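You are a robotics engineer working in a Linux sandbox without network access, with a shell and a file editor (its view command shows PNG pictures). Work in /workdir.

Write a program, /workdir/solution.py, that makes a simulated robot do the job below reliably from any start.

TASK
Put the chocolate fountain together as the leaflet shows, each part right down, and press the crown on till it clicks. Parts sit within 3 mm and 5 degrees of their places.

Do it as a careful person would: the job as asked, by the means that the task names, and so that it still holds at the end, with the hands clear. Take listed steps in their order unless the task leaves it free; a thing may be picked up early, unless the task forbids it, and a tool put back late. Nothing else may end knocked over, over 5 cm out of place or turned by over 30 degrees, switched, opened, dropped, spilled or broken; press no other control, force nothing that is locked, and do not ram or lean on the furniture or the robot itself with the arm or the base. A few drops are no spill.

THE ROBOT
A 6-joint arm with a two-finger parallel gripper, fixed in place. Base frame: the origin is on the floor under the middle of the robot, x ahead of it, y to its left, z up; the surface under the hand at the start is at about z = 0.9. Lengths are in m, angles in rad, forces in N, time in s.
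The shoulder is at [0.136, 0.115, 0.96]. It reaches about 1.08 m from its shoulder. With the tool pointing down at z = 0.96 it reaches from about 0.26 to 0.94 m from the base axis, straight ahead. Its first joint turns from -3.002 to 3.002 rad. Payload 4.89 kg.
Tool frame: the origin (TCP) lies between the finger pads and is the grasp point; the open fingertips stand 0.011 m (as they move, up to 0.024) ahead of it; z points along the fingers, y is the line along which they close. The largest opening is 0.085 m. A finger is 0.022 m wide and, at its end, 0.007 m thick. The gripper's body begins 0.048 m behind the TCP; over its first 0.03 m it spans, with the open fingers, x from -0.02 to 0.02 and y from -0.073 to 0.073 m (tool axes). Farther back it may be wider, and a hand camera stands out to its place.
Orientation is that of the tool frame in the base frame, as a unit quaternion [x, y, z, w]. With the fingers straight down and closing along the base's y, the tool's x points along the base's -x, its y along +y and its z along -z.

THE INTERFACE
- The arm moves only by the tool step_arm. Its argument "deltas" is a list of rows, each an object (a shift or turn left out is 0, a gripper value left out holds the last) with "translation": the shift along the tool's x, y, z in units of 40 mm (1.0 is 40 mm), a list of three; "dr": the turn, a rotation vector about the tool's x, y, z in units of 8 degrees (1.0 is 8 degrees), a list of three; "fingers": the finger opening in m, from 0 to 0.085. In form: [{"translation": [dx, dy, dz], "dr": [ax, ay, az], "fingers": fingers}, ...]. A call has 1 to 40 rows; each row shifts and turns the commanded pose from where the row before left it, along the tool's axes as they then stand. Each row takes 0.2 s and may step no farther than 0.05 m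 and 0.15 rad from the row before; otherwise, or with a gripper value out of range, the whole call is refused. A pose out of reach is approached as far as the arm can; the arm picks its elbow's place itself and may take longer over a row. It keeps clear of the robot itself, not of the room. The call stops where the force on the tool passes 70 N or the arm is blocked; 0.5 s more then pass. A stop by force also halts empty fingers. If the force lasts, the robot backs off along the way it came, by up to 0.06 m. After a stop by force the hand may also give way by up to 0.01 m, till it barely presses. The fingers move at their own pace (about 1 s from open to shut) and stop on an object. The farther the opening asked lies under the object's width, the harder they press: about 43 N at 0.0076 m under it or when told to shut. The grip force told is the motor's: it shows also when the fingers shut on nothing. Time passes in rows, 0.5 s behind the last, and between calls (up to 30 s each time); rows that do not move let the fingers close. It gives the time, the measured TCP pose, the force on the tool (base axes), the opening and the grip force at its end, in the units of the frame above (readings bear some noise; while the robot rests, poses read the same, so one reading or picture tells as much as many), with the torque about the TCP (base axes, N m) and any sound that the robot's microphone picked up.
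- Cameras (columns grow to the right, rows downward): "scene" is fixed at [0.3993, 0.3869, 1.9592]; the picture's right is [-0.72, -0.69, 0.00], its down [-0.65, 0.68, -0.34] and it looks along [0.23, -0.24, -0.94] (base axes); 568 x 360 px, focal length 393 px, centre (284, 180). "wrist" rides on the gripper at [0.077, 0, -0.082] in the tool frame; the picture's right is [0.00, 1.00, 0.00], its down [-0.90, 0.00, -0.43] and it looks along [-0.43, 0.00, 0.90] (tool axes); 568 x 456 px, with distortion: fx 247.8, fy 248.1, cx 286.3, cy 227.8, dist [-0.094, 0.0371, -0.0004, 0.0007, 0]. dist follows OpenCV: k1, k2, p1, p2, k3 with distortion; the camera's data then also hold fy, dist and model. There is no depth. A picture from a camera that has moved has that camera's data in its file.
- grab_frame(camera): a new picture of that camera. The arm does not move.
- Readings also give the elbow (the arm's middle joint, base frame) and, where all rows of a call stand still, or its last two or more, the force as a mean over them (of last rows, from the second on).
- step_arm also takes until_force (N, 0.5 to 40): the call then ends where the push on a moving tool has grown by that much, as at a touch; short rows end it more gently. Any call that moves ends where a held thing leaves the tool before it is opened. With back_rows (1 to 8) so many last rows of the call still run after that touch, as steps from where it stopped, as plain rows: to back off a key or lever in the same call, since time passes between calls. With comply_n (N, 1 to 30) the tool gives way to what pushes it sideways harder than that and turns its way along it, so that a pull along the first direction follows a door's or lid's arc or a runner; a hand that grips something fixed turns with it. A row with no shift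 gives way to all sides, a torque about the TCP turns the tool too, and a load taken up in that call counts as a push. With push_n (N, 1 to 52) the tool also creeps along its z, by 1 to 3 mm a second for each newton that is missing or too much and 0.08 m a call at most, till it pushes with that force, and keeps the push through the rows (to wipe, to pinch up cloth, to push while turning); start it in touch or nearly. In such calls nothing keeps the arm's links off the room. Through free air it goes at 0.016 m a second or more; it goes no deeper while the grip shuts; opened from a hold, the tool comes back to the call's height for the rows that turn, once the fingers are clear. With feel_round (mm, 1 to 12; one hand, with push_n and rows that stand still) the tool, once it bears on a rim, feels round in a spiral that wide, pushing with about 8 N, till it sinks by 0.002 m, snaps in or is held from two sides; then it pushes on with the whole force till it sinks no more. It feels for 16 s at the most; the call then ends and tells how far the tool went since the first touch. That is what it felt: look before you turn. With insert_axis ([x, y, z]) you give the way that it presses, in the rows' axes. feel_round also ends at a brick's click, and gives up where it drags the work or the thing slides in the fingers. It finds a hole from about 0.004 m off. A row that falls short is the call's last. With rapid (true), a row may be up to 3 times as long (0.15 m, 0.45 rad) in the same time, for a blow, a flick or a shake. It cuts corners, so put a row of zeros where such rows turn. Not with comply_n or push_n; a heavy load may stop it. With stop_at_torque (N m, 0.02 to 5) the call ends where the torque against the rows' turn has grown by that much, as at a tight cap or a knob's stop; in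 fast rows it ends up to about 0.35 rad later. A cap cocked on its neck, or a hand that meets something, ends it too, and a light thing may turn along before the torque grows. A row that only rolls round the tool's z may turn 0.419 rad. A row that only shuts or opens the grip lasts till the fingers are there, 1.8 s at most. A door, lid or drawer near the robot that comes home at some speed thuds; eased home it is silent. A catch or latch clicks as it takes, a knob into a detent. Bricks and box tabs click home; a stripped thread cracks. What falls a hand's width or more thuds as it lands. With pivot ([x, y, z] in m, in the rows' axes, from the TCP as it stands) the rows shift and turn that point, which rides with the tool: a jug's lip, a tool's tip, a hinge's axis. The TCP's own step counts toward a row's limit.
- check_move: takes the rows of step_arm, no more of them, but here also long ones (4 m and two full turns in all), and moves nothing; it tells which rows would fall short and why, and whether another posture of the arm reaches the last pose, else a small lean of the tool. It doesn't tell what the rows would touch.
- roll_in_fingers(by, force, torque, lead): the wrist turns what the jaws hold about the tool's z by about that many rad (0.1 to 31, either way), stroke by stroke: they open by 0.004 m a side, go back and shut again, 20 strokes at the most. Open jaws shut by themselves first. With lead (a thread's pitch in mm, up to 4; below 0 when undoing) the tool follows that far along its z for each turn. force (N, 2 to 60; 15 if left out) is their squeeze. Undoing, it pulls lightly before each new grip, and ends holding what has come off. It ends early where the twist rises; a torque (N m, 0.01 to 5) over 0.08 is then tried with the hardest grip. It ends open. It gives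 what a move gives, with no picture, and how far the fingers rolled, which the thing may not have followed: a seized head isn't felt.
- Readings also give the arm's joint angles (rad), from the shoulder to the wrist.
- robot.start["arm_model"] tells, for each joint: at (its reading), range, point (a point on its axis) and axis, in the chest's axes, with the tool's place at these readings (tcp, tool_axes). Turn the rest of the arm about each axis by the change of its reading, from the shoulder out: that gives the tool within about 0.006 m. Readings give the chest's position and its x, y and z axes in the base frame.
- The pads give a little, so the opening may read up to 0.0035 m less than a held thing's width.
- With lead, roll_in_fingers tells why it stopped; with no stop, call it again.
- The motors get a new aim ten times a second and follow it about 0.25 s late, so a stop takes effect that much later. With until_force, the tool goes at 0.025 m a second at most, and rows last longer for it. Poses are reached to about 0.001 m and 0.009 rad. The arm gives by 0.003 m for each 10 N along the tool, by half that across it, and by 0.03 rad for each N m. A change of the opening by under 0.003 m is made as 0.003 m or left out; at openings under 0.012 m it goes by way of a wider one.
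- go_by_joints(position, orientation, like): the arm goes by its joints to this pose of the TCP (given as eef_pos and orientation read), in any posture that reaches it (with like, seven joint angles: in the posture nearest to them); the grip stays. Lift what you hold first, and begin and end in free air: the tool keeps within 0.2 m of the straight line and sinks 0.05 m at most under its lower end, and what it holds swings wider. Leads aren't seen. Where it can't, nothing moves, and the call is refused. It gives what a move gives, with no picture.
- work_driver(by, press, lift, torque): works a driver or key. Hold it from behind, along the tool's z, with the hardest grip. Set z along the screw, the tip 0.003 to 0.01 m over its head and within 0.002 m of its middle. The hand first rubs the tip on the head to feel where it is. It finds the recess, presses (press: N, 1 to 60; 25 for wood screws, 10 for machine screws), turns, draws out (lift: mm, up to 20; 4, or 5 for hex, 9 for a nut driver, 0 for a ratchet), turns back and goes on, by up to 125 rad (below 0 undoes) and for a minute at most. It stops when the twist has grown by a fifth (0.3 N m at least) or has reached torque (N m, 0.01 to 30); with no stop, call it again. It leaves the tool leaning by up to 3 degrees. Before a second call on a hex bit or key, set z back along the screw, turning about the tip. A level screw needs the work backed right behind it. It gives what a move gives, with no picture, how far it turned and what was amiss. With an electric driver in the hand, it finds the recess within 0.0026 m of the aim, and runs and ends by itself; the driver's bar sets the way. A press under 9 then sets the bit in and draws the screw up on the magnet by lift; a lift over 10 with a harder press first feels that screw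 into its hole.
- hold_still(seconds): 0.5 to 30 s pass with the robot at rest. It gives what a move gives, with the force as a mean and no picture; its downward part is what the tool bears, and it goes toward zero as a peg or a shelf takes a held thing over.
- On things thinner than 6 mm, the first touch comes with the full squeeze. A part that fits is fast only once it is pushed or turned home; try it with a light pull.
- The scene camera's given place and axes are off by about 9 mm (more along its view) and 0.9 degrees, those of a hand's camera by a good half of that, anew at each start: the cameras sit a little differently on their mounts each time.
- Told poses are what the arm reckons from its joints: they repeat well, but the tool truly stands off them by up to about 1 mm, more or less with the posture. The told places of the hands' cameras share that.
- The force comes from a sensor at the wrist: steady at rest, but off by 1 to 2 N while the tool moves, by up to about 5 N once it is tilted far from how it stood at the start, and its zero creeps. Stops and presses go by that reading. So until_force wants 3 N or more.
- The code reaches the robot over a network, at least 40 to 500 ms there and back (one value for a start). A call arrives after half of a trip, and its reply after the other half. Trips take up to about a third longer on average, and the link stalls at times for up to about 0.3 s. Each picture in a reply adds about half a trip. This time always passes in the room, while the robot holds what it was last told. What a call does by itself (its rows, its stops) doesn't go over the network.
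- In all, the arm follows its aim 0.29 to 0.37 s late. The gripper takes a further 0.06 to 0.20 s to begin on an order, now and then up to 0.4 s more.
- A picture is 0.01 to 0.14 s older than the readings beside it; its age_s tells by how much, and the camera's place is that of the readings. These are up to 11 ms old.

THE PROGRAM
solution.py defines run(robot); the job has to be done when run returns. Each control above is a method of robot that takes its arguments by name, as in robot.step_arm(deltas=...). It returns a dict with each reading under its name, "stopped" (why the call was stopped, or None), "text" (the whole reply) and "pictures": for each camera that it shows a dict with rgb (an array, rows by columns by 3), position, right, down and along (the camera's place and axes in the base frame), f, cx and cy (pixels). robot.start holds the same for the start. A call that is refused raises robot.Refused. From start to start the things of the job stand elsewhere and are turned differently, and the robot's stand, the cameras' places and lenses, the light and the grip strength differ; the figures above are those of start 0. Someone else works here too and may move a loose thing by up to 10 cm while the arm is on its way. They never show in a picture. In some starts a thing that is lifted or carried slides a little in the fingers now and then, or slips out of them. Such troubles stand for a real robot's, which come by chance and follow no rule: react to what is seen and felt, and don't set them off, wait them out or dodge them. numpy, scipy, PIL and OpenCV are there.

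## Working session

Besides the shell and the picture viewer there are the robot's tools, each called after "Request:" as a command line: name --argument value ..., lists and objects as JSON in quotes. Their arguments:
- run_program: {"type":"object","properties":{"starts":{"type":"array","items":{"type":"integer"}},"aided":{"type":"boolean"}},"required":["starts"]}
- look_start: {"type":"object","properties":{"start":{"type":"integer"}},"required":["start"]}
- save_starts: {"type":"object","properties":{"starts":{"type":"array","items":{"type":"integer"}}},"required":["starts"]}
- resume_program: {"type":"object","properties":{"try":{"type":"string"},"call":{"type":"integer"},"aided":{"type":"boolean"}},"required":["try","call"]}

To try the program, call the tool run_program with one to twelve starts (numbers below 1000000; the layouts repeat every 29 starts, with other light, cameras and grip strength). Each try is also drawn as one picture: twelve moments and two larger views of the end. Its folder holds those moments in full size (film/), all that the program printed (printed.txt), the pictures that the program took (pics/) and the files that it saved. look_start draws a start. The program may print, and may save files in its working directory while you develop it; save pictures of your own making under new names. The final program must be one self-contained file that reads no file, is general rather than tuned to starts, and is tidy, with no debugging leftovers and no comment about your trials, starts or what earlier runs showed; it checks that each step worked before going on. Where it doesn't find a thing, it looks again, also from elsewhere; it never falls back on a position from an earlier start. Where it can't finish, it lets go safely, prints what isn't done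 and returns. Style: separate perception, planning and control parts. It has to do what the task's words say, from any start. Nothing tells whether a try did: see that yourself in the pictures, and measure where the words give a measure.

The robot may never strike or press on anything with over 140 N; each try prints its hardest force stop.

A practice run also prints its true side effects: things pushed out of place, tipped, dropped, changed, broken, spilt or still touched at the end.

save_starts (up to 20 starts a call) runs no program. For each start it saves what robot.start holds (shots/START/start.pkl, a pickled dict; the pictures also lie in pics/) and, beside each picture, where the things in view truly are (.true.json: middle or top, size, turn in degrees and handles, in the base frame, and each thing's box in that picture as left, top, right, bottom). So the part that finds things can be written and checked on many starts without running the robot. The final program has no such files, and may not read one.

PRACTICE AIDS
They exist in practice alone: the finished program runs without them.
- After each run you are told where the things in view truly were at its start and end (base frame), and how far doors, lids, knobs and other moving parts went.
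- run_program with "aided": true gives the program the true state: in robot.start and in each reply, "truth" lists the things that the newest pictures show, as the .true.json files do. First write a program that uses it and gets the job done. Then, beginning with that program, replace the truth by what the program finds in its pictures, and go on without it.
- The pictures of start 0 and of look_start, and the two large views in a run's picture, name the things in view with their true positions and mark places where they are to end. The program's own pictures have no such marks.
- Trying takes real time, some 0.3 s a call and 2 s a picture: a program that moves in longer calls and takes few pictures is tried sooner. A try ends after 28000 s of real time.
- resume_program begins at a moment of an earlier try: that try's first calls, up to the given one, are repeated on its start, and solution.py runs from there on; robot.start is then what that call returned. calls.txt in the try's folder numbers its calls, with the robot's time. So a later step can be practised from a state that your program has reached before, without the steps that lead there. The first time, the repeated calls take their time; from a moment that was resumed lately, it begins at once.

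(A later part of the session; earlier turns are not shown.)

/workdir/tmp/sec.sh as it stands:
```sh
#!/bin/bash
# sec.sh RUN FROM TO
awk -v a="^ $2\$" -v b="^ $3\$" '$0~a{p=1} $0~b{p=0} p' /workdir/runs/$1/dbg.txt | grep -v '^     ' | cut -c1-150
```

Request:
run_program --starts '[8,9,11,16,5,21,23,27]' --aided true

```text
start 8: the program ran to its end; ended at 565 s after 275 calls; force stops 0; side effects: none; picture: runs/012_start8/film.png
truly, at the start (base frame, m): fountain base middle [0.758, 0.276, 0.958], turned -99.0 degrees; fountain basin middle [0.744, 0.605, 0.925], turned -173.0 degrees; auger middle [0.785, 0.07, 0.984], turned -90.0 degrees; lower tower middle [0.49, 0.084, 0.925], turned -98.0 degrees; upper tower middle [0.83, 0.436, 0.957], turned -3.0 degrees; large tier middle [0.785, -0.065, 0.925], turned -90.0 degrees; medium tier middle [0.611, -0.049, 0.924], turned 47.0 degrees; small tier middle [0.572, 0.335, 0.922], turned -121.0 degrees; fountain crown middle [0.606, 0.618, 0.917], turned 9.0 degrees
truly, at the end (base frame, m): fountain base middle [0.758, 0.276, 0.958], turned -99.0 degrees; fountain basin middle [0.757, 0.276, 0.995], turned 170.0 degrees; upper tower middle [0.757, 0.275, 1.106], turned -19.0 degrees; large tier middle [0.757, 0.275, 1.031], turned -75.0 degrees; medium tier middle [0.758, 0.276, 1.076], turned -13.0 degrees; small tier middle [0.758, 0.275, 1.117], turned -149.0 degrees; fountain crown middle [0.757, 0.275, 1.156], turned -17.0 degrees
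truly, parts that move: salad spinner lid turns from 0 (shut) to 100 (open) degrees: -0 at the start, -0 to -0 on the way, -0 at the end; salad spinner crank turns from 0 (shut) to 360 (open) degrees: 0 at the start, 0 to 0 on the way, 0 at the end; spinner basket turns from 0 (shut) to 360 (open) degrees: 0 at the start, 0 to 0 on the way, 0 at the end
gone: crown
[call 267 heard: snap]
The fountain is put together and its crown has clicked.
cpu 82

start 9: the program ran to its end; ended at 778 s after 378 calls; force stops 0; side effects: none; picture: runs/012_start9/film.png
truly, at the start (base frame, m): fountain base middle [0.669, 0.086, 0.958], turned -101.0 degrees; fountain basin middle [0.81, 0.39, 0.925], turned -90.0 degrees; auger middle [0.835, -0.03, 0.984], turned -90.0 degrees; lower tower middle [0.894, 0.143, 0.953], turned -140.0 degrees; upper tower middle [0.512, 0.362, 0.92], turned 84.0 degrees; large tier middle [0.828, -0.119, 0.925], turned -180.0 degrees; medium tier middle [0.674, -0.123, 0.924], turned 84.0 degrees; small tier middle [0.665, 0.26, 0.922], turned -90.0 degrees; fountain crown middle [0.607, 0.462, 0.919], turned 90.0 degrees; pasta dough piece middle [0.72, -0.46, 0.908], turned 100.0 degrees
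truly, at the end (base frame, m): fountain base middle [0.669, 0.086, 0.958], turned -101.0 degrees; fountain basin middle [0.669, 0.087, 0.995], turned -105.0 degrees; auger middle [0.669, 0.086, 1.066], turned -75.0 degrees; lower tower middle [0.668, 0.086, 1.026], turned -137.0 degrees; upper tower middle [0.669, 0.086, 1.106], turned -74.0 degrees; large tier middle [0.669, 0.086, 1.031], turned -165.0 degrees; medium tier middle [0.668, 0.086, 1.076], turned 98.0 degrees; small tier middle [0.669, 0.086, 1.117], turned -113.0 degrees; fountain crown middle [0.682, 0.186, 0.919], turned -55.0 degrees; pasta dough piece middle [0.72, -0.46, 0.908], turned 100.0 degrees
truly, parts that move: salad spinner lid turns from 0 (shut) to 100 (open) degrees: -0 at the start, -0 to -0 on the way, -0 at the end; salad spinner crank turns from 0 (shut) to 360 (open) degrees: 0 at the start, 0 to 0 on the way, 0 at the end; spinner basket turns from 0 (shut) to 360 (open) degrees: 0 at the start, 0 to 0 on the way, 0 at the end
[call 194 stopped: stopped in row 5: the held thing left the tool; the commanded pose is now the measured one]
Trouble: stopped in row 5: the held thing left the tool; the commanded pose is now the measured one.
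[call 256 stopped: stopped in row 17: the held thing left the tool; the commanded pose is now the measured one]
[call 256 heard: thud]
Trouble: stopped in row 17: the held thing left the tool; the commanded pose is now the measured one.
Trouble: there is no room to grip the crown.
Trouble: there is no room to grip the crown.
Trouble: there is no room to grip the crown.
Trouble: there is no room to grip the crown.
Trouble: there is no room to grip the crown.
Trouble: there is no room to grip the crown.
Trouble: there is no room to grip the crown.
Trouble: there is no room to grip the crown.
Trouble: there is no room to grip the crown.
Giving up: there is no room to grip the crown.
Not done: set on the crown, press the crown on.
cpu 104

start 11: the program ran to its end; ended at 537 s after 257 calls; force stops 0; side effects: none; picture: runs/012_start11/film.png
truly, at the start (base frame, m): fountain base middle [0.834, 0.234, 0.958], turned -73.0 degrees; fountain basin middle [0.86, 0.54, 0.925], turned -90.0 degrees; auger middle [0.885, 0.12, 0.984], turned -90.0 degrees; lower tower middle [0.687, 0.127, 0.953], turned -180.0 degrees; upper tower middle [0.705, 0.51, 0.957], turned -90.0 degrees; large tier middle [0.799, -0.102, 0.925], turned -4.0 degrees; medium tier middle [0.649, 0.004, 0.923], turned 165.0 degrees; small tier middle [0.695, 0.412, 0.922], turned 26.0 degrees; fountain crown middle [0.68, 0.615, 0.919], turned -54.0 degrees
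truly, at the end (base frame, m): fountain base middle [0.834, 0.234, 0.958], turned -73.0 degrees; fountain basin middle [0.834, 0.234, 0.995], turned -105.0 degrees; lower tower middle [0.834, 0.234, 1.026], turned 166.0 degrees; upper tower middle [0.834, 0.234, 1.106], turned -118.0 degrees; large tier middle [0.835, 0.234, 1.031], turned 27.0 degrees; medium tier middle [0.834, 0.234, 1.076], turned 136.0 degrees; small tier middle [0.834, 0.234, 1.117], turned 1.0 degrees; fountain crown middle [0.834, 0.234, 1.156], turned -97.0 degrees
truly, parts that move: salad spinner lid turns from 0 (shut) to 100 (open) degrees: -0 at the start, -0 to -0 on the way, -0 at the end; salad spinner crank turns from 0 (shut) to 360 (open) degrees: 0 at the start, 0 to 0 on the way, 0 at the end; spinner basket turns from 0 (shut) to 360 (open) degrees: 0 at the start, 0 to 0 on the way, 0 at the end
[call 249 heard: snap]
The fountain is put together and its crown has clicked.
cpu 55

start 16: the program did not end by itself; ended at 452 s after 253 calls; force stops 0; side effects: none; picture: runs/012_start16/film.png
truly, at the start (base frame, m): fountain base middle [0.764, 0.118, 0.958], turned -91.0 degrees; fountain basin middle [0.85, 0.453, 0.925], turned 91.0 degrees; auger middle [0.878, -0.033, 0.984], turned -91.0 degrees; lower tower middle [0.755, 0.007, 0.953], turned -180.0 degrees; upper tower middle [0.681, 0.475, 0.957], turned 114.0 degrees; large tier middle [0.858, -0.21, 0.925], turned 180.0 degrees; medium tier middle [0.682, -0.126, 0.924], turned -176.0 degrees; small tier middle [0.791, 0.258, 0.922], turned -153.0 degrees; fountain crown middle [0.908, 0.25, 0.919], turned -135.0 degrees; blue draining board middle [0.809, 0.118, 0.912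], turned -91.0 degrees
truly, at the end (base frame, m): fountain base middle [0.764, 0.118, 0.958], turned -91.0 degrees; fountain basin middle [0.764, 0.117, 0.995], turned 75.0 degrees; auger middle [0.764, 0.118, 1.066], turned -75.0 degrees; upper tower middle [0.764, 0.116, 1.106], turned 83.0 degrees; large tier middle [0.764, 0.117, 1.031], turned -150.0 degrees; medium tier middle [0.764, 0.117, 1.076], turned -176.0 degrees; small tier middle [0.764, 0.117, 1.117], turned -154.0 degrees; fountain crown middle [0.764, 0.116, 1.156], turned -120.0 degrees; blue draining board middle [0.809, 0.118, 0.912], turned -91.0 degrees
truly, parts that move: salad spinner lid turns from 0 (shut) to 100 (open) degrees: -0 at the start, -0 to -0 on the way, -0 at the end; salad spinner crank turns from 0 (shut) to 360 (open) degrees: 0 at the start, 0 to 0 on the way, 0 at the end; spinner basket turns from 0 (shut) to 360 (open) degrees: 0 at the start, 0 to 0 on the way, 0 at the end
[call 245 heard: snap]
The fountain is put together and its crown has clicked.

start 5: the program ran to its end; ended at 612 s after 305 calls; force stops 0; side effects: none; picture: runs/012_start5/film.png
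truly, at the start (base frame, m): fountain base middle [0.609, 0.281, 0.955], turned 176.0 degrees; fountain basin middle [0.81, 0.54, 0.925], turned -90.0 degrees; auger middle [0.835, 0.12, 0.984], turned -90.0 degrees; lower tower middle [0.898, 0.225, 0.953], turned 87.0 degrees; upper tower middle [0.813, 0.307, 0.957], turned 67.0 degrees; large tier middle [0.827, 0.006, 0.925], turned 83.0 degrees; medium tier middle [0.593, -0.039, 0.923], turned 12.0 degrees; small tier middle [0.624, 0.114, 0.922], turned 100.0 degrees; fountain crown middle [0.663, 0.643, 0.919], turned 106.0 degrees
truly, at the end (base frame, m): fountain base middle [0.647, 0.28, 0.958], turned 176.0 degrees; fountain basin middle [0.647, 0.281, 0.995], turned -90.0 degrees; auger middle [0.647, 0.28, 1.066], turned -85.0 degrees; upper tower middle [0.646, 0.28, 1.106], turned 66.0 degrees; large tier middle [0.647, 0.28, 1.031], turned 110.0 degrees; medium tier middle [0.646, 0.28, 1.076], turned -4.0 degrees; small tier middle [0.646, 0.28, 1.117], turned 96.0 degrees; fountain crown middle [0.646, 0.28, 1.156], turned 88.0 degrees
truly, parts that move: salad spinner lid turns from 0 (shut) to 100 (open) degrees: -0 at the start, -0 to -0 on the way, -0 at the end; salad spinner crank turns from 0 (shut) to 360 (open) degrees: 0 at the start, 0 to 0 on the way, 0 at the end; spinner basket turns from 0 (shut) to 360 (open) degrees: 0 at the start, 0 to 0 on the way, 0 at the end
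[call 131 stopped: stopped in row 5: the held thing left the tool; the commanded pose is now the measured one]
Trouble: stopped in row 5: the held thing left the tool; the commanded pose is now the measured one.
[call 297 heard: snap]
[call 298 stopped: stopped in row 5: the held thing left the tool; the commanded pose is now the measured one]
The fountain is put together and its crown has clicked.
cpu 56

start 21: the program ran to its end; ended at 683 s after 306 calls; force stops 0; side effects: none; picture: runs/012_start21/film.png
truly, at the start (base frame, m): fountain base middle [0.726, 0.23, 0.958], turned 130.0 degrees; fountain basin middle [0.703, 0.53, 0.925], turned 109.0 degrees; auger middle [0.735, 0.02, 0.984], turned -90.0 degrees; lower tower middle [0.53, 0.238, 0.953], turned -65.0 degrees; upper tower middle [0.414, 0.361, 0.92], turned -100.0 degrees; large tier middle [0.735, -0.115, 0.925], turned -90.0 degrees; medium tier middle [0.549, -0.128, 0.924], turned 140.0 degrees; small tier middle [0.536, 0.123, 0.922], turned -18.0 degrees; fountain crown middle [0.516, 0.557, 0.917], turned 72.0 degrees; blue draining board middle [0.665, 0.17, 0.912], turned -90.0 degrees
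truly, at the end (base frame, m): fountain base middle [0.726, 0.23, 0.958], turned 130.0 degrees; fountain basin middle [0.726, 0.23, 0.995], turned 93.0 degrees; upper tower middle [0.726, 0.23, 1.106], turned 135.0 degrees; large tier middle [0.726, 0.231, 1.031], turned -60.0 degrees; medium tier middle [0.725, 0.23, 1.076], turned 119.0 degrees; small tier middle [0.726, 0.23, 1.117], turned -77.0 degrees; fountain crown middle [0.726, 0.23, 1.156], turned 19.0 degrees; blue draining board middle [0.665, 0.17, 0.912], turned -90.0 degrees
truly, parts that move: salad spinner lid turns from 0 (shut) to 100 (open) degrees: -0 at the start, -0 to -0 on the way, -0 at the end; spinner basket turns from 0 (shut) to 360 (open) degrees: 0 at the start, 0 to 0 on the way, 0 at the end; salad spinner crank turns from 0 (shut) to 360 (open) degrees: 0 at the start, 0 to 0 on the way, 0 at the end
Trouble: the base is not where it was.
again: medium tier
[call 298 heard: snap]
[call 299 stopped: stopped in row 3: the held thing left the tool; the commanded pose is now the measured one]
The fountain is put together and its crown has clicked.
cpu 84

start 23: the program ran to its end; ended at 660 s after 289 calls; force stops 0; side effects: none; picture: runs/012_start23/film.png
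truly, at the start (base frame, m): fountain base middle [0.77, 0.22, 0.958], turned -90.0 degrees; fountain basin middle [0.871, 0.522, 0.925], turned -76.0 degrees; auger middle [0.885, 0.07, 0.984], turned -90.0 degrees; lower tower middle [0.607, 0.186, 0.925], turned 92.0 degrees; upper tower middle [0.82, 0.334, 0.957], turned 113.0 degrees; large tier middle [0.885, -0.065, 0.925], turned -90.0 degrees; medium tier middle [0.678, 0.02, 0.924], turned 43.0 degrees; small tier middle [0.671, 0.429, 0.922], turned 66.0 degrees; fountain crown middle [0.672, 0.576, 0.919], turned 91.0 degrees
truly, at the end (base frame, m): fountain base middle [0.77, 0.22, 0.958], turned -90.0 degrees; fountain basin middle [0.77, 0.22, 0.995], turned -91.0 degrees; upper tower middle [0.77, 0.219, 1.106], turned 96.0 degrees; large tier middle [0.771, 0.219, 1.031], turned -72.0 degrees; medium tier middle [0.769, 0.219, 1.076], turned 41.0 degrees; small tier middle [0.769, 0.219, 1.117], turned 44.0 degrees; fountain crown middle [0.77, 0.219, 1.156], turned 68.0 degrees
truly, parts that move: salad spinner lid turns from 0 (shut) to 100 (open) degrees: -0 at the start, -0 to -0 on the way, -0 at the end; salad spinner crank turns from 0 (shut) to 360 (open) degrees: 0 at the start, 0 to 0 on the way, 0 at the end; spinner basket turns from 0 (shut) to 360 (open) degrees: 0 at the start, 0 to 0 on the way, 0 at the end
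[call 29 stopped: stopped in row 6: the held thing left the tool; the commanded pose is now the measured one]
Trouble: stopped in row 6: the held thing left the tool; the commanded pose is now the measured one.
[call 281 heard: snap]
The fountain is put together and its crown has clicked.
cpu 80

start 27: the program ran to its end; ended at 524 s after 257 calls; force stops 0; side effects: none; picture: runs/012_start27/film.png
truly, at the start (base frame, m): fountain base middle [0.849, 0.216, 0.958], turned 149.0 degrees; fountain basin middle [0.866, 0.501, 0.925], turned 170.0 degrees; auger middle [0.885, 0.02, 0.984], turned -90.0 degrees; lower tower middle [0.724, -0.047, 0.953], turned -73.0 degrees; upper tower middle [0.705, 0.41, 0.957], turned -90.0 degrees; large tier middle [0.878, -0.177, 0.925], turned -78.0 degrees; medium tier middle [0.693, -0.197, 0.923], turned -136.0 degrees; small tier middle [0.676, 0.319, 0.922], turned 55.0 degrees; fountain crown middle [0.654, 0.555, 0.916], turned -104.0 degrees; blue draining board middle [0.815, 0.17, 0.912], turned -90.0 degrees
truly, at the end (base frame, m): fountain base middle [0.849, 0.216, 0.958], turned 149.0 degrees; fountain basin middle [0.849, 0.216, 0.995], turned 155.0 degrees; lower tower middle [0.848, 0.215, 1.026], turned -73.0 degrees; upper tower middle [0.847, 0.215, 1.106], turned -136.0 degrees; large tier middle [0.848, 0.215, 1.031], turned -48.0 degrees; medium tier middle [0.847, 0.215, 1.076], turned -90.0 degrees; small tier middle [0.847, 0.215, 1.117], turned 24.0 degrees; fountain crown middle [0.847, 0.215, 1.156], turned -176.0 degrees; blue draining board middle [0.815, 0.17, 0.912], turned -90.0 degrees
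truly, parts that move: salad spinner lid turns from 0 (shut) to 100 (open) degrees: -0 at the start, -0 to -0 on the way, -0 at the end; salad spinner crank turns from 0 (shut) to 360 (open) degrees: 0 at the start, 0 to 0 on the way, 0 at the end; spinner basket turns from 0 (shut) to 360 (open) degrees: 0 at the start, 0 to 0 on the way, 0 at the end
[call 249 heard: snap]
The fountain is put together and its crown has clicked.
cpu 56
```

```bash
cd /workdir && ls -la runs/012_start16 | head -20; cat runs/012_start16/printed.txt; tail -3 runs/012_start16/calls.txt | cut -c1-200; df -h . | tail -1; du -sh runs; free -m; tmp/sec.sh 012_start9 crown zzz | head -30; tmp/sec.sh 012_start21 "medium tier" "small tier"; grep -B8 -A3 'not where' runs/012_start21/dbg.txt | cut -c1-140
```

```text
total 42908
drwxr-xr-x  4 agent agent     4096 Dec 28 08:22 .
drwxr-xr-x 36 agent agent     4096 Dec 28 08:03 ..
-rw-r--r--  1 agent agent     5299 Jan  1  1970 calls.txt
drwxr-xr-x  2 agent agent     4096 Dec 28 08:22 film
-rw-r--r--  1 agent agent  1673179 Jan  1  1970 film.png
-rw-r--r--  1 agent agent 42145165 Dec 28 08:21 log.pkl
drwxr-xr-x  2 agent agent     4096 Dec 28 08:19 pics
-rw-r--r--  1 agent agent       79 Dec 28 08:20 printed.txt
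-rw-r--r--  1 agent agent    84471 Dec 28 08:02 solution.py
[call 245 heard: snap]
The fountain is put together and its crown has clicked.
251 447.9 s step_arm
252 447.9 s grab_frame
253 452.0 s step_arm
/dev/vda        252G  3.3G   78G   5% /
1.9G	runs
               total        used        free      shared  buff/cache   available
Mem:            3984         345        3459          13         403        3639
Swap:              0           0           0
 crown
  refit crown 0.82 [ 0.26  0.   -0.61] 1.0 TRUTH [ 0.77  0.12 -0.74] 1.0/0
  grip lean -35 z [-0.47  0.32 -0.82]
  refit crown 0.88 [-0.01 -0.52  0.6 ] 0.8 TRUTH [ 0.76 -0.4  -0.14] 0.8/0
  at grip [ 0.24 -0.12  0.41] [1.7 1.5 0.3]
  closed 51.7 [1.95 1.56 0.47]
  held [ 0.09  0.06 -0.43] 0.3 0.83 0.84  open 51.7 TRUTH [ 0.79 -0.76 -0.54] 0.9/0
  place cost 0.15 z [-0.15  0.56 -0.82]
[call 256 stopped: stopped in row 17: the held thing left the tool; the commanded pose is now the measured one]
[call 256 heard: thud]
Trouble: stopped in row 17: the held thing left the tool; the commanded pose is now the measured one.
  stack 0.81 [-0.13  0.16] TRUTH [ 1.27 -0.31  0.24] 0.0/0
  seating 0.26 [-0.24  0.03 -0.24] 1.2 TRUTH [ -12.96 -100.34  236.62] 1.2/180
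 search ['crown']
 crown
  refit crown 0.66 [-0.32  0.03  0.83] 175.0 TRUTH [ 0.23 -0.75  0.15] 175.0/180
Trouble: there is no room to grip the crown.
  stack 0.82 [0.01 0.04] TRUTH [ 1.28 -0.28  0.24] 0.0/0
 crown
  refit crown 0.66 [-0.12 -0.29  1.02] 173.4 TRUTH [ 0.1  -1.04  1.17] 173.4/180
Trouble: there is no room to grip the crown.
  stack 0.82 [-0.03  0.05] TRUTH [ 1.24 -0.23  0.24] 0.0/0
 crown
  refit crown 0.66 [-0.1  -0.27  0.48] 173.2 TRUTH [-0.   -1.31  1.65] 173.2/180
Trouble: there is no room to grip the crown.
  stack 0.82 [ 0.03 -0.17] TRUTH [ 1.27 -0.4   0.24] 0.0/0
 crown
  refit crown 0.61 [-0.08  0.07  0.31] 172.3 TRUTH [-0.09 -1.24  1.97] 172.3/180
Trouble: there is no room to grip the crown.
  stack 0.81 [-0.18 -0.02] TRUTH [ 1.09 -0.42  0.24] 0.0/0
 medium tier
  refit medium tier 0.77 [ 0.45  0.34 -0.02] 0.0 TRUTH [ 0.18  0.85 -0.03] 0.0/0
  grip lean -50 z [-0.54  0.54 -0.64]
  refit medium tier 0.82 [ 0.08 -0.4  -0.25] 0.0 TRUTH [ 0.26  0.44 -0.28] 0.0/0
  at grip [-0.12  0.07  0.73] [-3.1  0.   1.1]
  closed 44.7 [-3.2   0.24  1.07]
  held [-0.61  0.46 -0.14] 0.8 0.71 0.77  open 44.7 TRUTH [ 0.14 -0.27  0.02] 0.1/0
  place cost 0.25 z [-0.2   0.74 -0.64]
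  held [-2.1   0.27  0.95] 0.2 0.53 0.74  open 44.1 TRUTH [-0.18  0.81 -2.5 ] 0.5/0
  stack 0.59 [-0.24 -0.65] TRUTH [0.16 0.03 0.09] 0.1/0
  lower 122 lag [ 0.16 -0.01] err [0.53 0.63 0.85] [-2.5  0.6  0.1]
  lower 46 lag [-0.37 -0.65] err [-0.89 -0.55  0.46] [-2.7 -0.2  0.3]
  held [ 0.3  -0.2  -1.35] 0.1 0.71 0.8  open 44.1 TRUTH [ 0.45  1.12 -2.45] 0.3/0
  stack 0.69 [ 0.19 -0.37] TRUTH [ 0.35 -0.34  0.09] 0.1/0
  lower 44 lag [ 0.52 -0.1 ] err [ 0.09 -0.04  0.11] [-2.6  0.   0.4]
  lower 42 lag [ 0.43 -0.06] err [ 0.29 -0.04  0.21] [-2.7  0.6  0.3]
  lower -8 lag [ 0.15 -0.02] err [0.3  0.46 6.62] [-1.9  0.8  1.7]
  held [ 7.94  0.09 -4.61] 9.9 0.43 0.69 SLID open 44.1 TRUTH [-0.1   2.29  6.62] 10.2/0
  stuck at 7.9
  held [ 0.32  0.07 -0.36] 0.2 0.69 0.7  open 44.1 TRUTH [-0.1   2.29  6.62] 10.2/0
  height 7.9 tilt 10.2
again: medium tier
  place cost 1.71 z [-0.16  0.63 -0.76]
  held [-8.45  0.02  3.9 ] 8.8 0.31 0.82 SLID open 43.5 TRUTH [ 0.2  -0.18 -0.19] 8.8/10
  stack 0.57 [-0.47  1.01] TRUTH [-0.12  0.67  0.09] 0.1/0
  place cost 0.14 z [-0.2   0.73 -0.65]
  held [ 0.35  0.07 -0.68] 0.8 0.78 0.8  open 43.5 TRUTH [ 0.02 -0.2  -0.59] 0.6/1
  stack 0.61 [ 0.03 -0.62] TRUTH [-0.08  0.05  0.09] 0.1/0
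  lower 125 lag [-0.46  0.04] err [-0.16  0.15  0.86] [-3.   0.5  0.1]
  lower 46 lag [-0.3  -0.12] err [0.08 0.96 0.11] [-2.7  0.5  0.1]
  held [ 0.05 -0.1   0.22] 0.7 0.8 0.8  open 43.5 TRUTH [ 0.47 -0.53  0.07] 0.3/0
  stack 0.68 [ 0.39 -0.16] TRUTH [ 0.31 -0.11  0.09] 0.1/0
  lower 44 lag [-0.38 -1.08] err [ 0.28 -1.05 -0.04] [-2.9  0.7  0.6]
  lower 42 lag [-0.66 -0.03] err [-0.12  0.55 -0.24] [-2.8  0.4  0.4]
  lower -8 lag [-0.55 -0.57] err [-0.23  0.59  9.06] [-2.9  0.1  1.5]
  held [-0.02  0.26  0.09] 0.0 0.66 0.69  open 43.5 TRUTH [-0.13 -0.03 -0.13] 0.3/0
  height 1.1 tilt 0.3
  stack 0.77 [-0.16  0.75] TRUTH [0.14 0.65 0.09] 0.1/0
  seating 0.64 [-0.47  0.62  1.02] 0.5 TRUTH [-0.57  0.87 -0.16] 0.5/0
  held [-2.74  0.17  2.71] 0.2 0.57 0.8  open 30.3 TRUTH [-2.05 -0.53 -2.23] 92.0/95
  place cost 0.45 z [ 0.58  0.58 -0.57]
  held [-2.15 -0.   -1.98] 1.4 0.25 0.74 SLID open 30.3 TRUTH [-1.22 -1.16  2.28] 1.6/0
  stack 0.5 [4.21 2.45] TRUTH [4.57 3.12 0.09] 0.1/0
  lower 113 lag [ 0.33 -0.27] err [0.06 0.08 1.16] [ 0.5 -0.5 -0.1]
  lower 20 lag [ 0.27 -0.35] err [-0.07 -0.32  0.18] [ 0.7 -0.4  0.6]
  held [-4.33  0.41  4.78] 0.5 0.51 0.71  open 30.3 TRUTH [-0.83 -0.38  2.96] 0.1/0
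  stack 0.46 [-1.92 -1.2 ] TRUTH [-1.56 -0.53  0.09] 0.1/0
Trouble: the base is not where it was.
  held [-1.97  0.07  1.95] 0.3 0.49 0.69  open 30.3 TRUTH [-0.63 -0.63  3.77] 0.3/0
  held [-3.1   0.28  3.72] 0.1 0.72 0.84  open 30.3 TRUTH [-1.27 -0.59  3.02] 0.3/0
  lower 50 lag [-0.97 -0.43] err [ 0.42 -0.22 -0.08] [ 0.4 -0.1  0.3]
```

View /workdir/runs/012_start9/film.png

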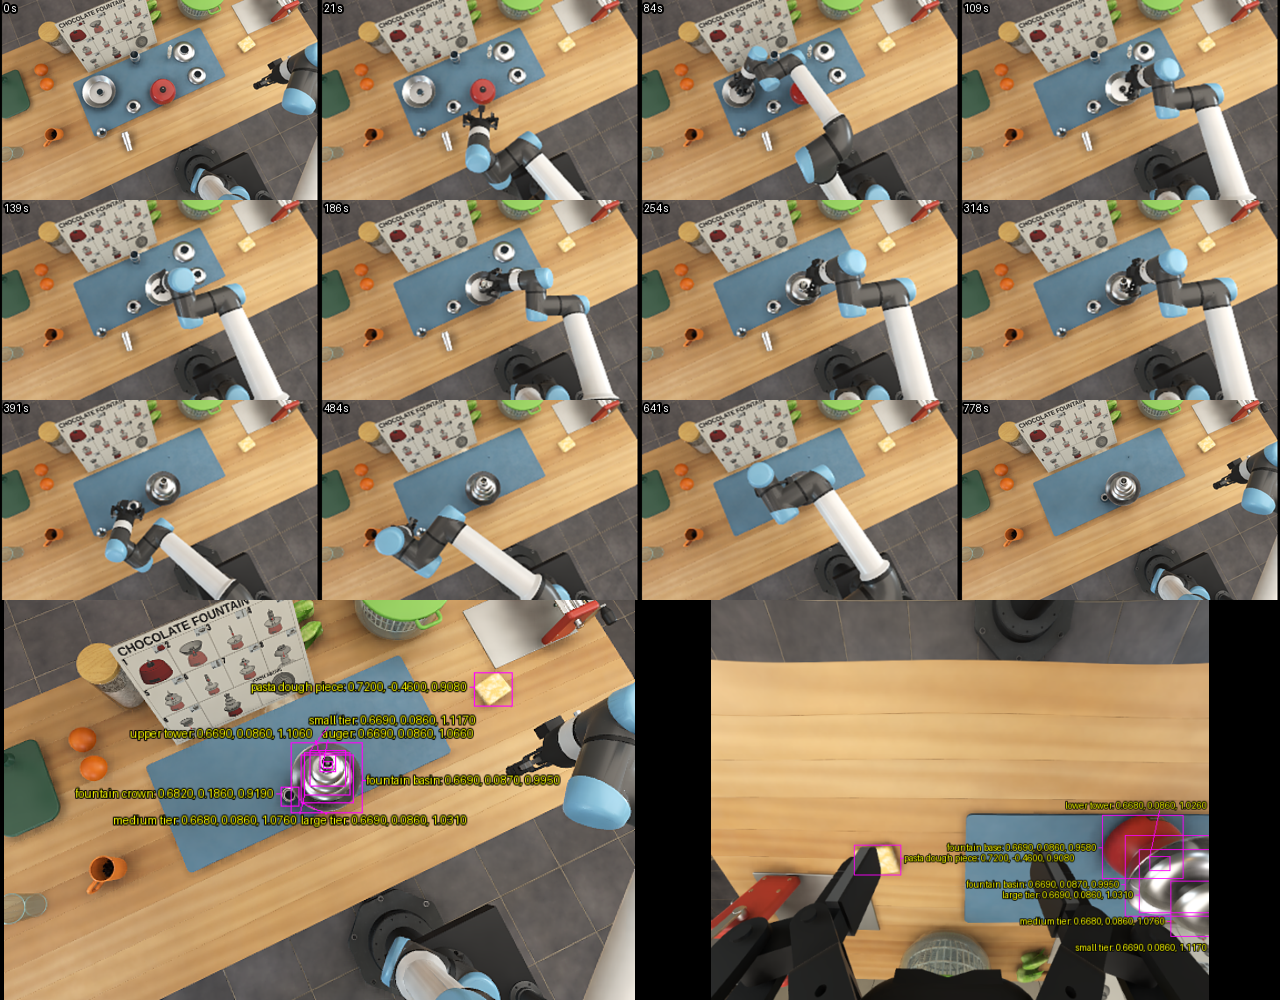

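```bash
cd /workdir && ls runs/012_start21/pics | head -6; grep -E '^  (held|seating)' runs/012_start21/dbg.txt | cat -n | cut -c1-100 | sed -n 20,34p; python3 - <<'EOF'
import cv2,numpy as np
ims=[cv2.imread(f'/workdir/runs/012_start21/dbg_{i:02d}.jpg') for i in (20,21,22,27,28,34)]
ims=[cv2.resize(im[100:650,293:843],None,fx=1.15,fy=1.15) for im in ims]
cv2.imwrite('/workdir/tmp/a.png',np.vstack([np.hstack(ims[:3]),np.hstack(ims[3:])]))
EOF
for r in 012_start9 012_start5 012_start23; do grep -m1 -B6 -A8 'left the tool' runs/$r/dbg.txt | grep -v '^     ' | cut -c1-130; echo; done
```

```text
000_scene.json
000_scene.png
000_wrist.json
000_wrist.png
001_scene.json
001_scene.png
    20	  seating 0.72 [-0.58  0.67  1.25] 0.3 TRUTH [-0.08  1.18  0.48] 0.3/0
    21	  held [-2.74  0.17  2.71] 0.2 0.57 0.8  open 30.3 TRUTH [-2.05 -0.53 -2.23] 92.0/95
    22	  held [-2.15 -0.   -1.98] 1.4 0.25 0.74 SLID open 30.3 TRUTH [-1.22 -1.16  2.28] 1.6/0
    23	  held [-4.33  0.41  4.78] 0.5 0.51 0.71  open 30.3 TRUTH [-0.83 -0.38  2.96] 0.1/0
    24	  held [-1.97  0.07  1.95] 0.3 0.49 0.69  open 30.3 TRUTH [-0.63 -0.63  3.77] 0.3/0
    25	  held [-3.1   0.28  3.72] 0.1 0.72 0.84  open 30.3 TRUTH [-1.27 -0.59  3.02] 0.3/0
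    26	  held [-0.63  0.63  0.95] 0.1 0.8 0.83  open 30.3 TRUTH [-0.18 -0.08  0.23] 0.2/0
    27	  held [-0.13  0.25  0.18] 0.2 0.6 0.62  open 30.3 TRUTH [ 0.19 -0.28  0.48] 0.1/0
    28	  held [-0.26  0.28  0.69] 0.2 0.76 0.77  open 30.3 TRUTH [-0.31  0.12 -0.52] 0.1/0
    29	  held [-0.62 -0.14  0.13] 0.4 0.72 0.73  open 30.3 TRUTH [-0.21 -0.38 -0.42] 0.1/0
    30	  seating 0.68 [-0.69 -0.39  0.49] 0.3 TRUTH [-0.27  0.48  0.27] 0.2/0
    31	  held [-0.61  0.46 -0.14] 0.8 0.71 0.77  open 44.7 TRUTH [ 0.14 -0.27  0.02] 0.1/0
    32	  held [-2.1   0.27  0.95] 0.2 0.53 0.74  open 44.1 TRUTH [-0.18  0.81 -2.5 ] 0.5/0
    33	  held [ 0.3  -0.2  -1.35] 0.1 0.71 0.8  open 44.1 TRUTH [ 0.45  1.12 -2.45] 0.3/0
    34	  held [ 7.94  0.09 -4.61] 9.9 0.43 0.69 SLID open 44.1 TRUTH [-0.1   2.29  6.62] 10.2/0
  refit small tier 0.73 [-0.09 -0.19  0.16] 0.0 TRUTH [ 0.42 -0.28  0.48] 0.0/0
  grip lean -45 z [ 0.61 -0.35 -0.71]
  refit small tier 0.81 [-0.62  0.41 -0.07] 0.0 TRUTH [-0.19  0.13  0.41] 0.0/0
  at grip [-0.49  1.19  0.91] [ 0.4 -0.9  1. ]
  closed 38.3 [ 0.41 -0.82  1.41]
[call 194 stopped: stopped in row 5: the held thing left the tool; the commanded pose is now the measured one]
Trouble: stopped in row 5: the held thing left the tool; the commanded pose is now the measured one.
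  stack 0.84 [-0.03  0.09] TRUTH [ 1.29 -0.44  0.24] 0.0/0
  seating 0.23 [ 8.86 -7.26  0.23] 29.7 TRUTH [   9.32 -176.87  192.79] 29.7/0
 search ['small tier']
 small tier

  refit large tier 0.76 [-0.45  0.22 -0.04] 0.0 TRUTH [ 0.   -0.83  0.46] 0.0/0
  grip lean -50 z [-0.    0.77 -0.64]
  refit large tier 0.82 [ 0.05  0.02 -0.07] 0.0 TRUTH [ 0.05 -0.81  0.4 ] 0.0/0
  at grip [ 0.24  0.34 -0.26] [ 2.7  0.8 -2.7]
  closed 52.4 [ 2.65  0.72 -2.51]
[call 131 stopped: stopped in row 5: the held thing left the tool; the commanded pose is now the measured one]
Trouble: stopped in row 5: the held thing left the tool; the commanded pose is now the measured one.
  stack 0.82 [-0.02  0.06] TRUTH [ 1.11 -0.55  0.37] 0.2/0
  seating 0.3 [-2.29 -5.15 22.83] 10.7 TRUTH [-180.07  270.81  127.57] 10.6/0
 search ['large tier']

  grip lean -40 z [ 0.62 -0.17 -0.77]
  refit basin 0.87 [-0.16 -0.27  0.12] 0.1 TRUTH [-0.02  0.7   0.49] 0.1/0
  at grip [-0.07  0.2  -0.2 ] [-2.1  1.1  2.6]
  closed 38.9 [-2.22  0.99  2.86]
  held [ 0.18  0.15 -0.49] 0.2 0.87 0.88  open 38.9 TRUTH [-0.42  0.86 -0.12] 0.2/0
  place cost 0.47 z [ 0.45 -0.46 -0.77]
[call 29 stopped: stopped in row 6: the held thing left the tool; the commanded pose is now the measured one]
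Trouble: stopped in row 6: the held thing left the tool; the commanded pose is now the measured one.
  stack 0.89 [ 0.12 -0.14] TRUTH [0.09 0.67 0.3 ] 0.1/0
  seating 0.3 [-3.01 -0.46  0.54] 0.7 TRUTH [ -64.12 -278.74   70.84] 0.7/0
```

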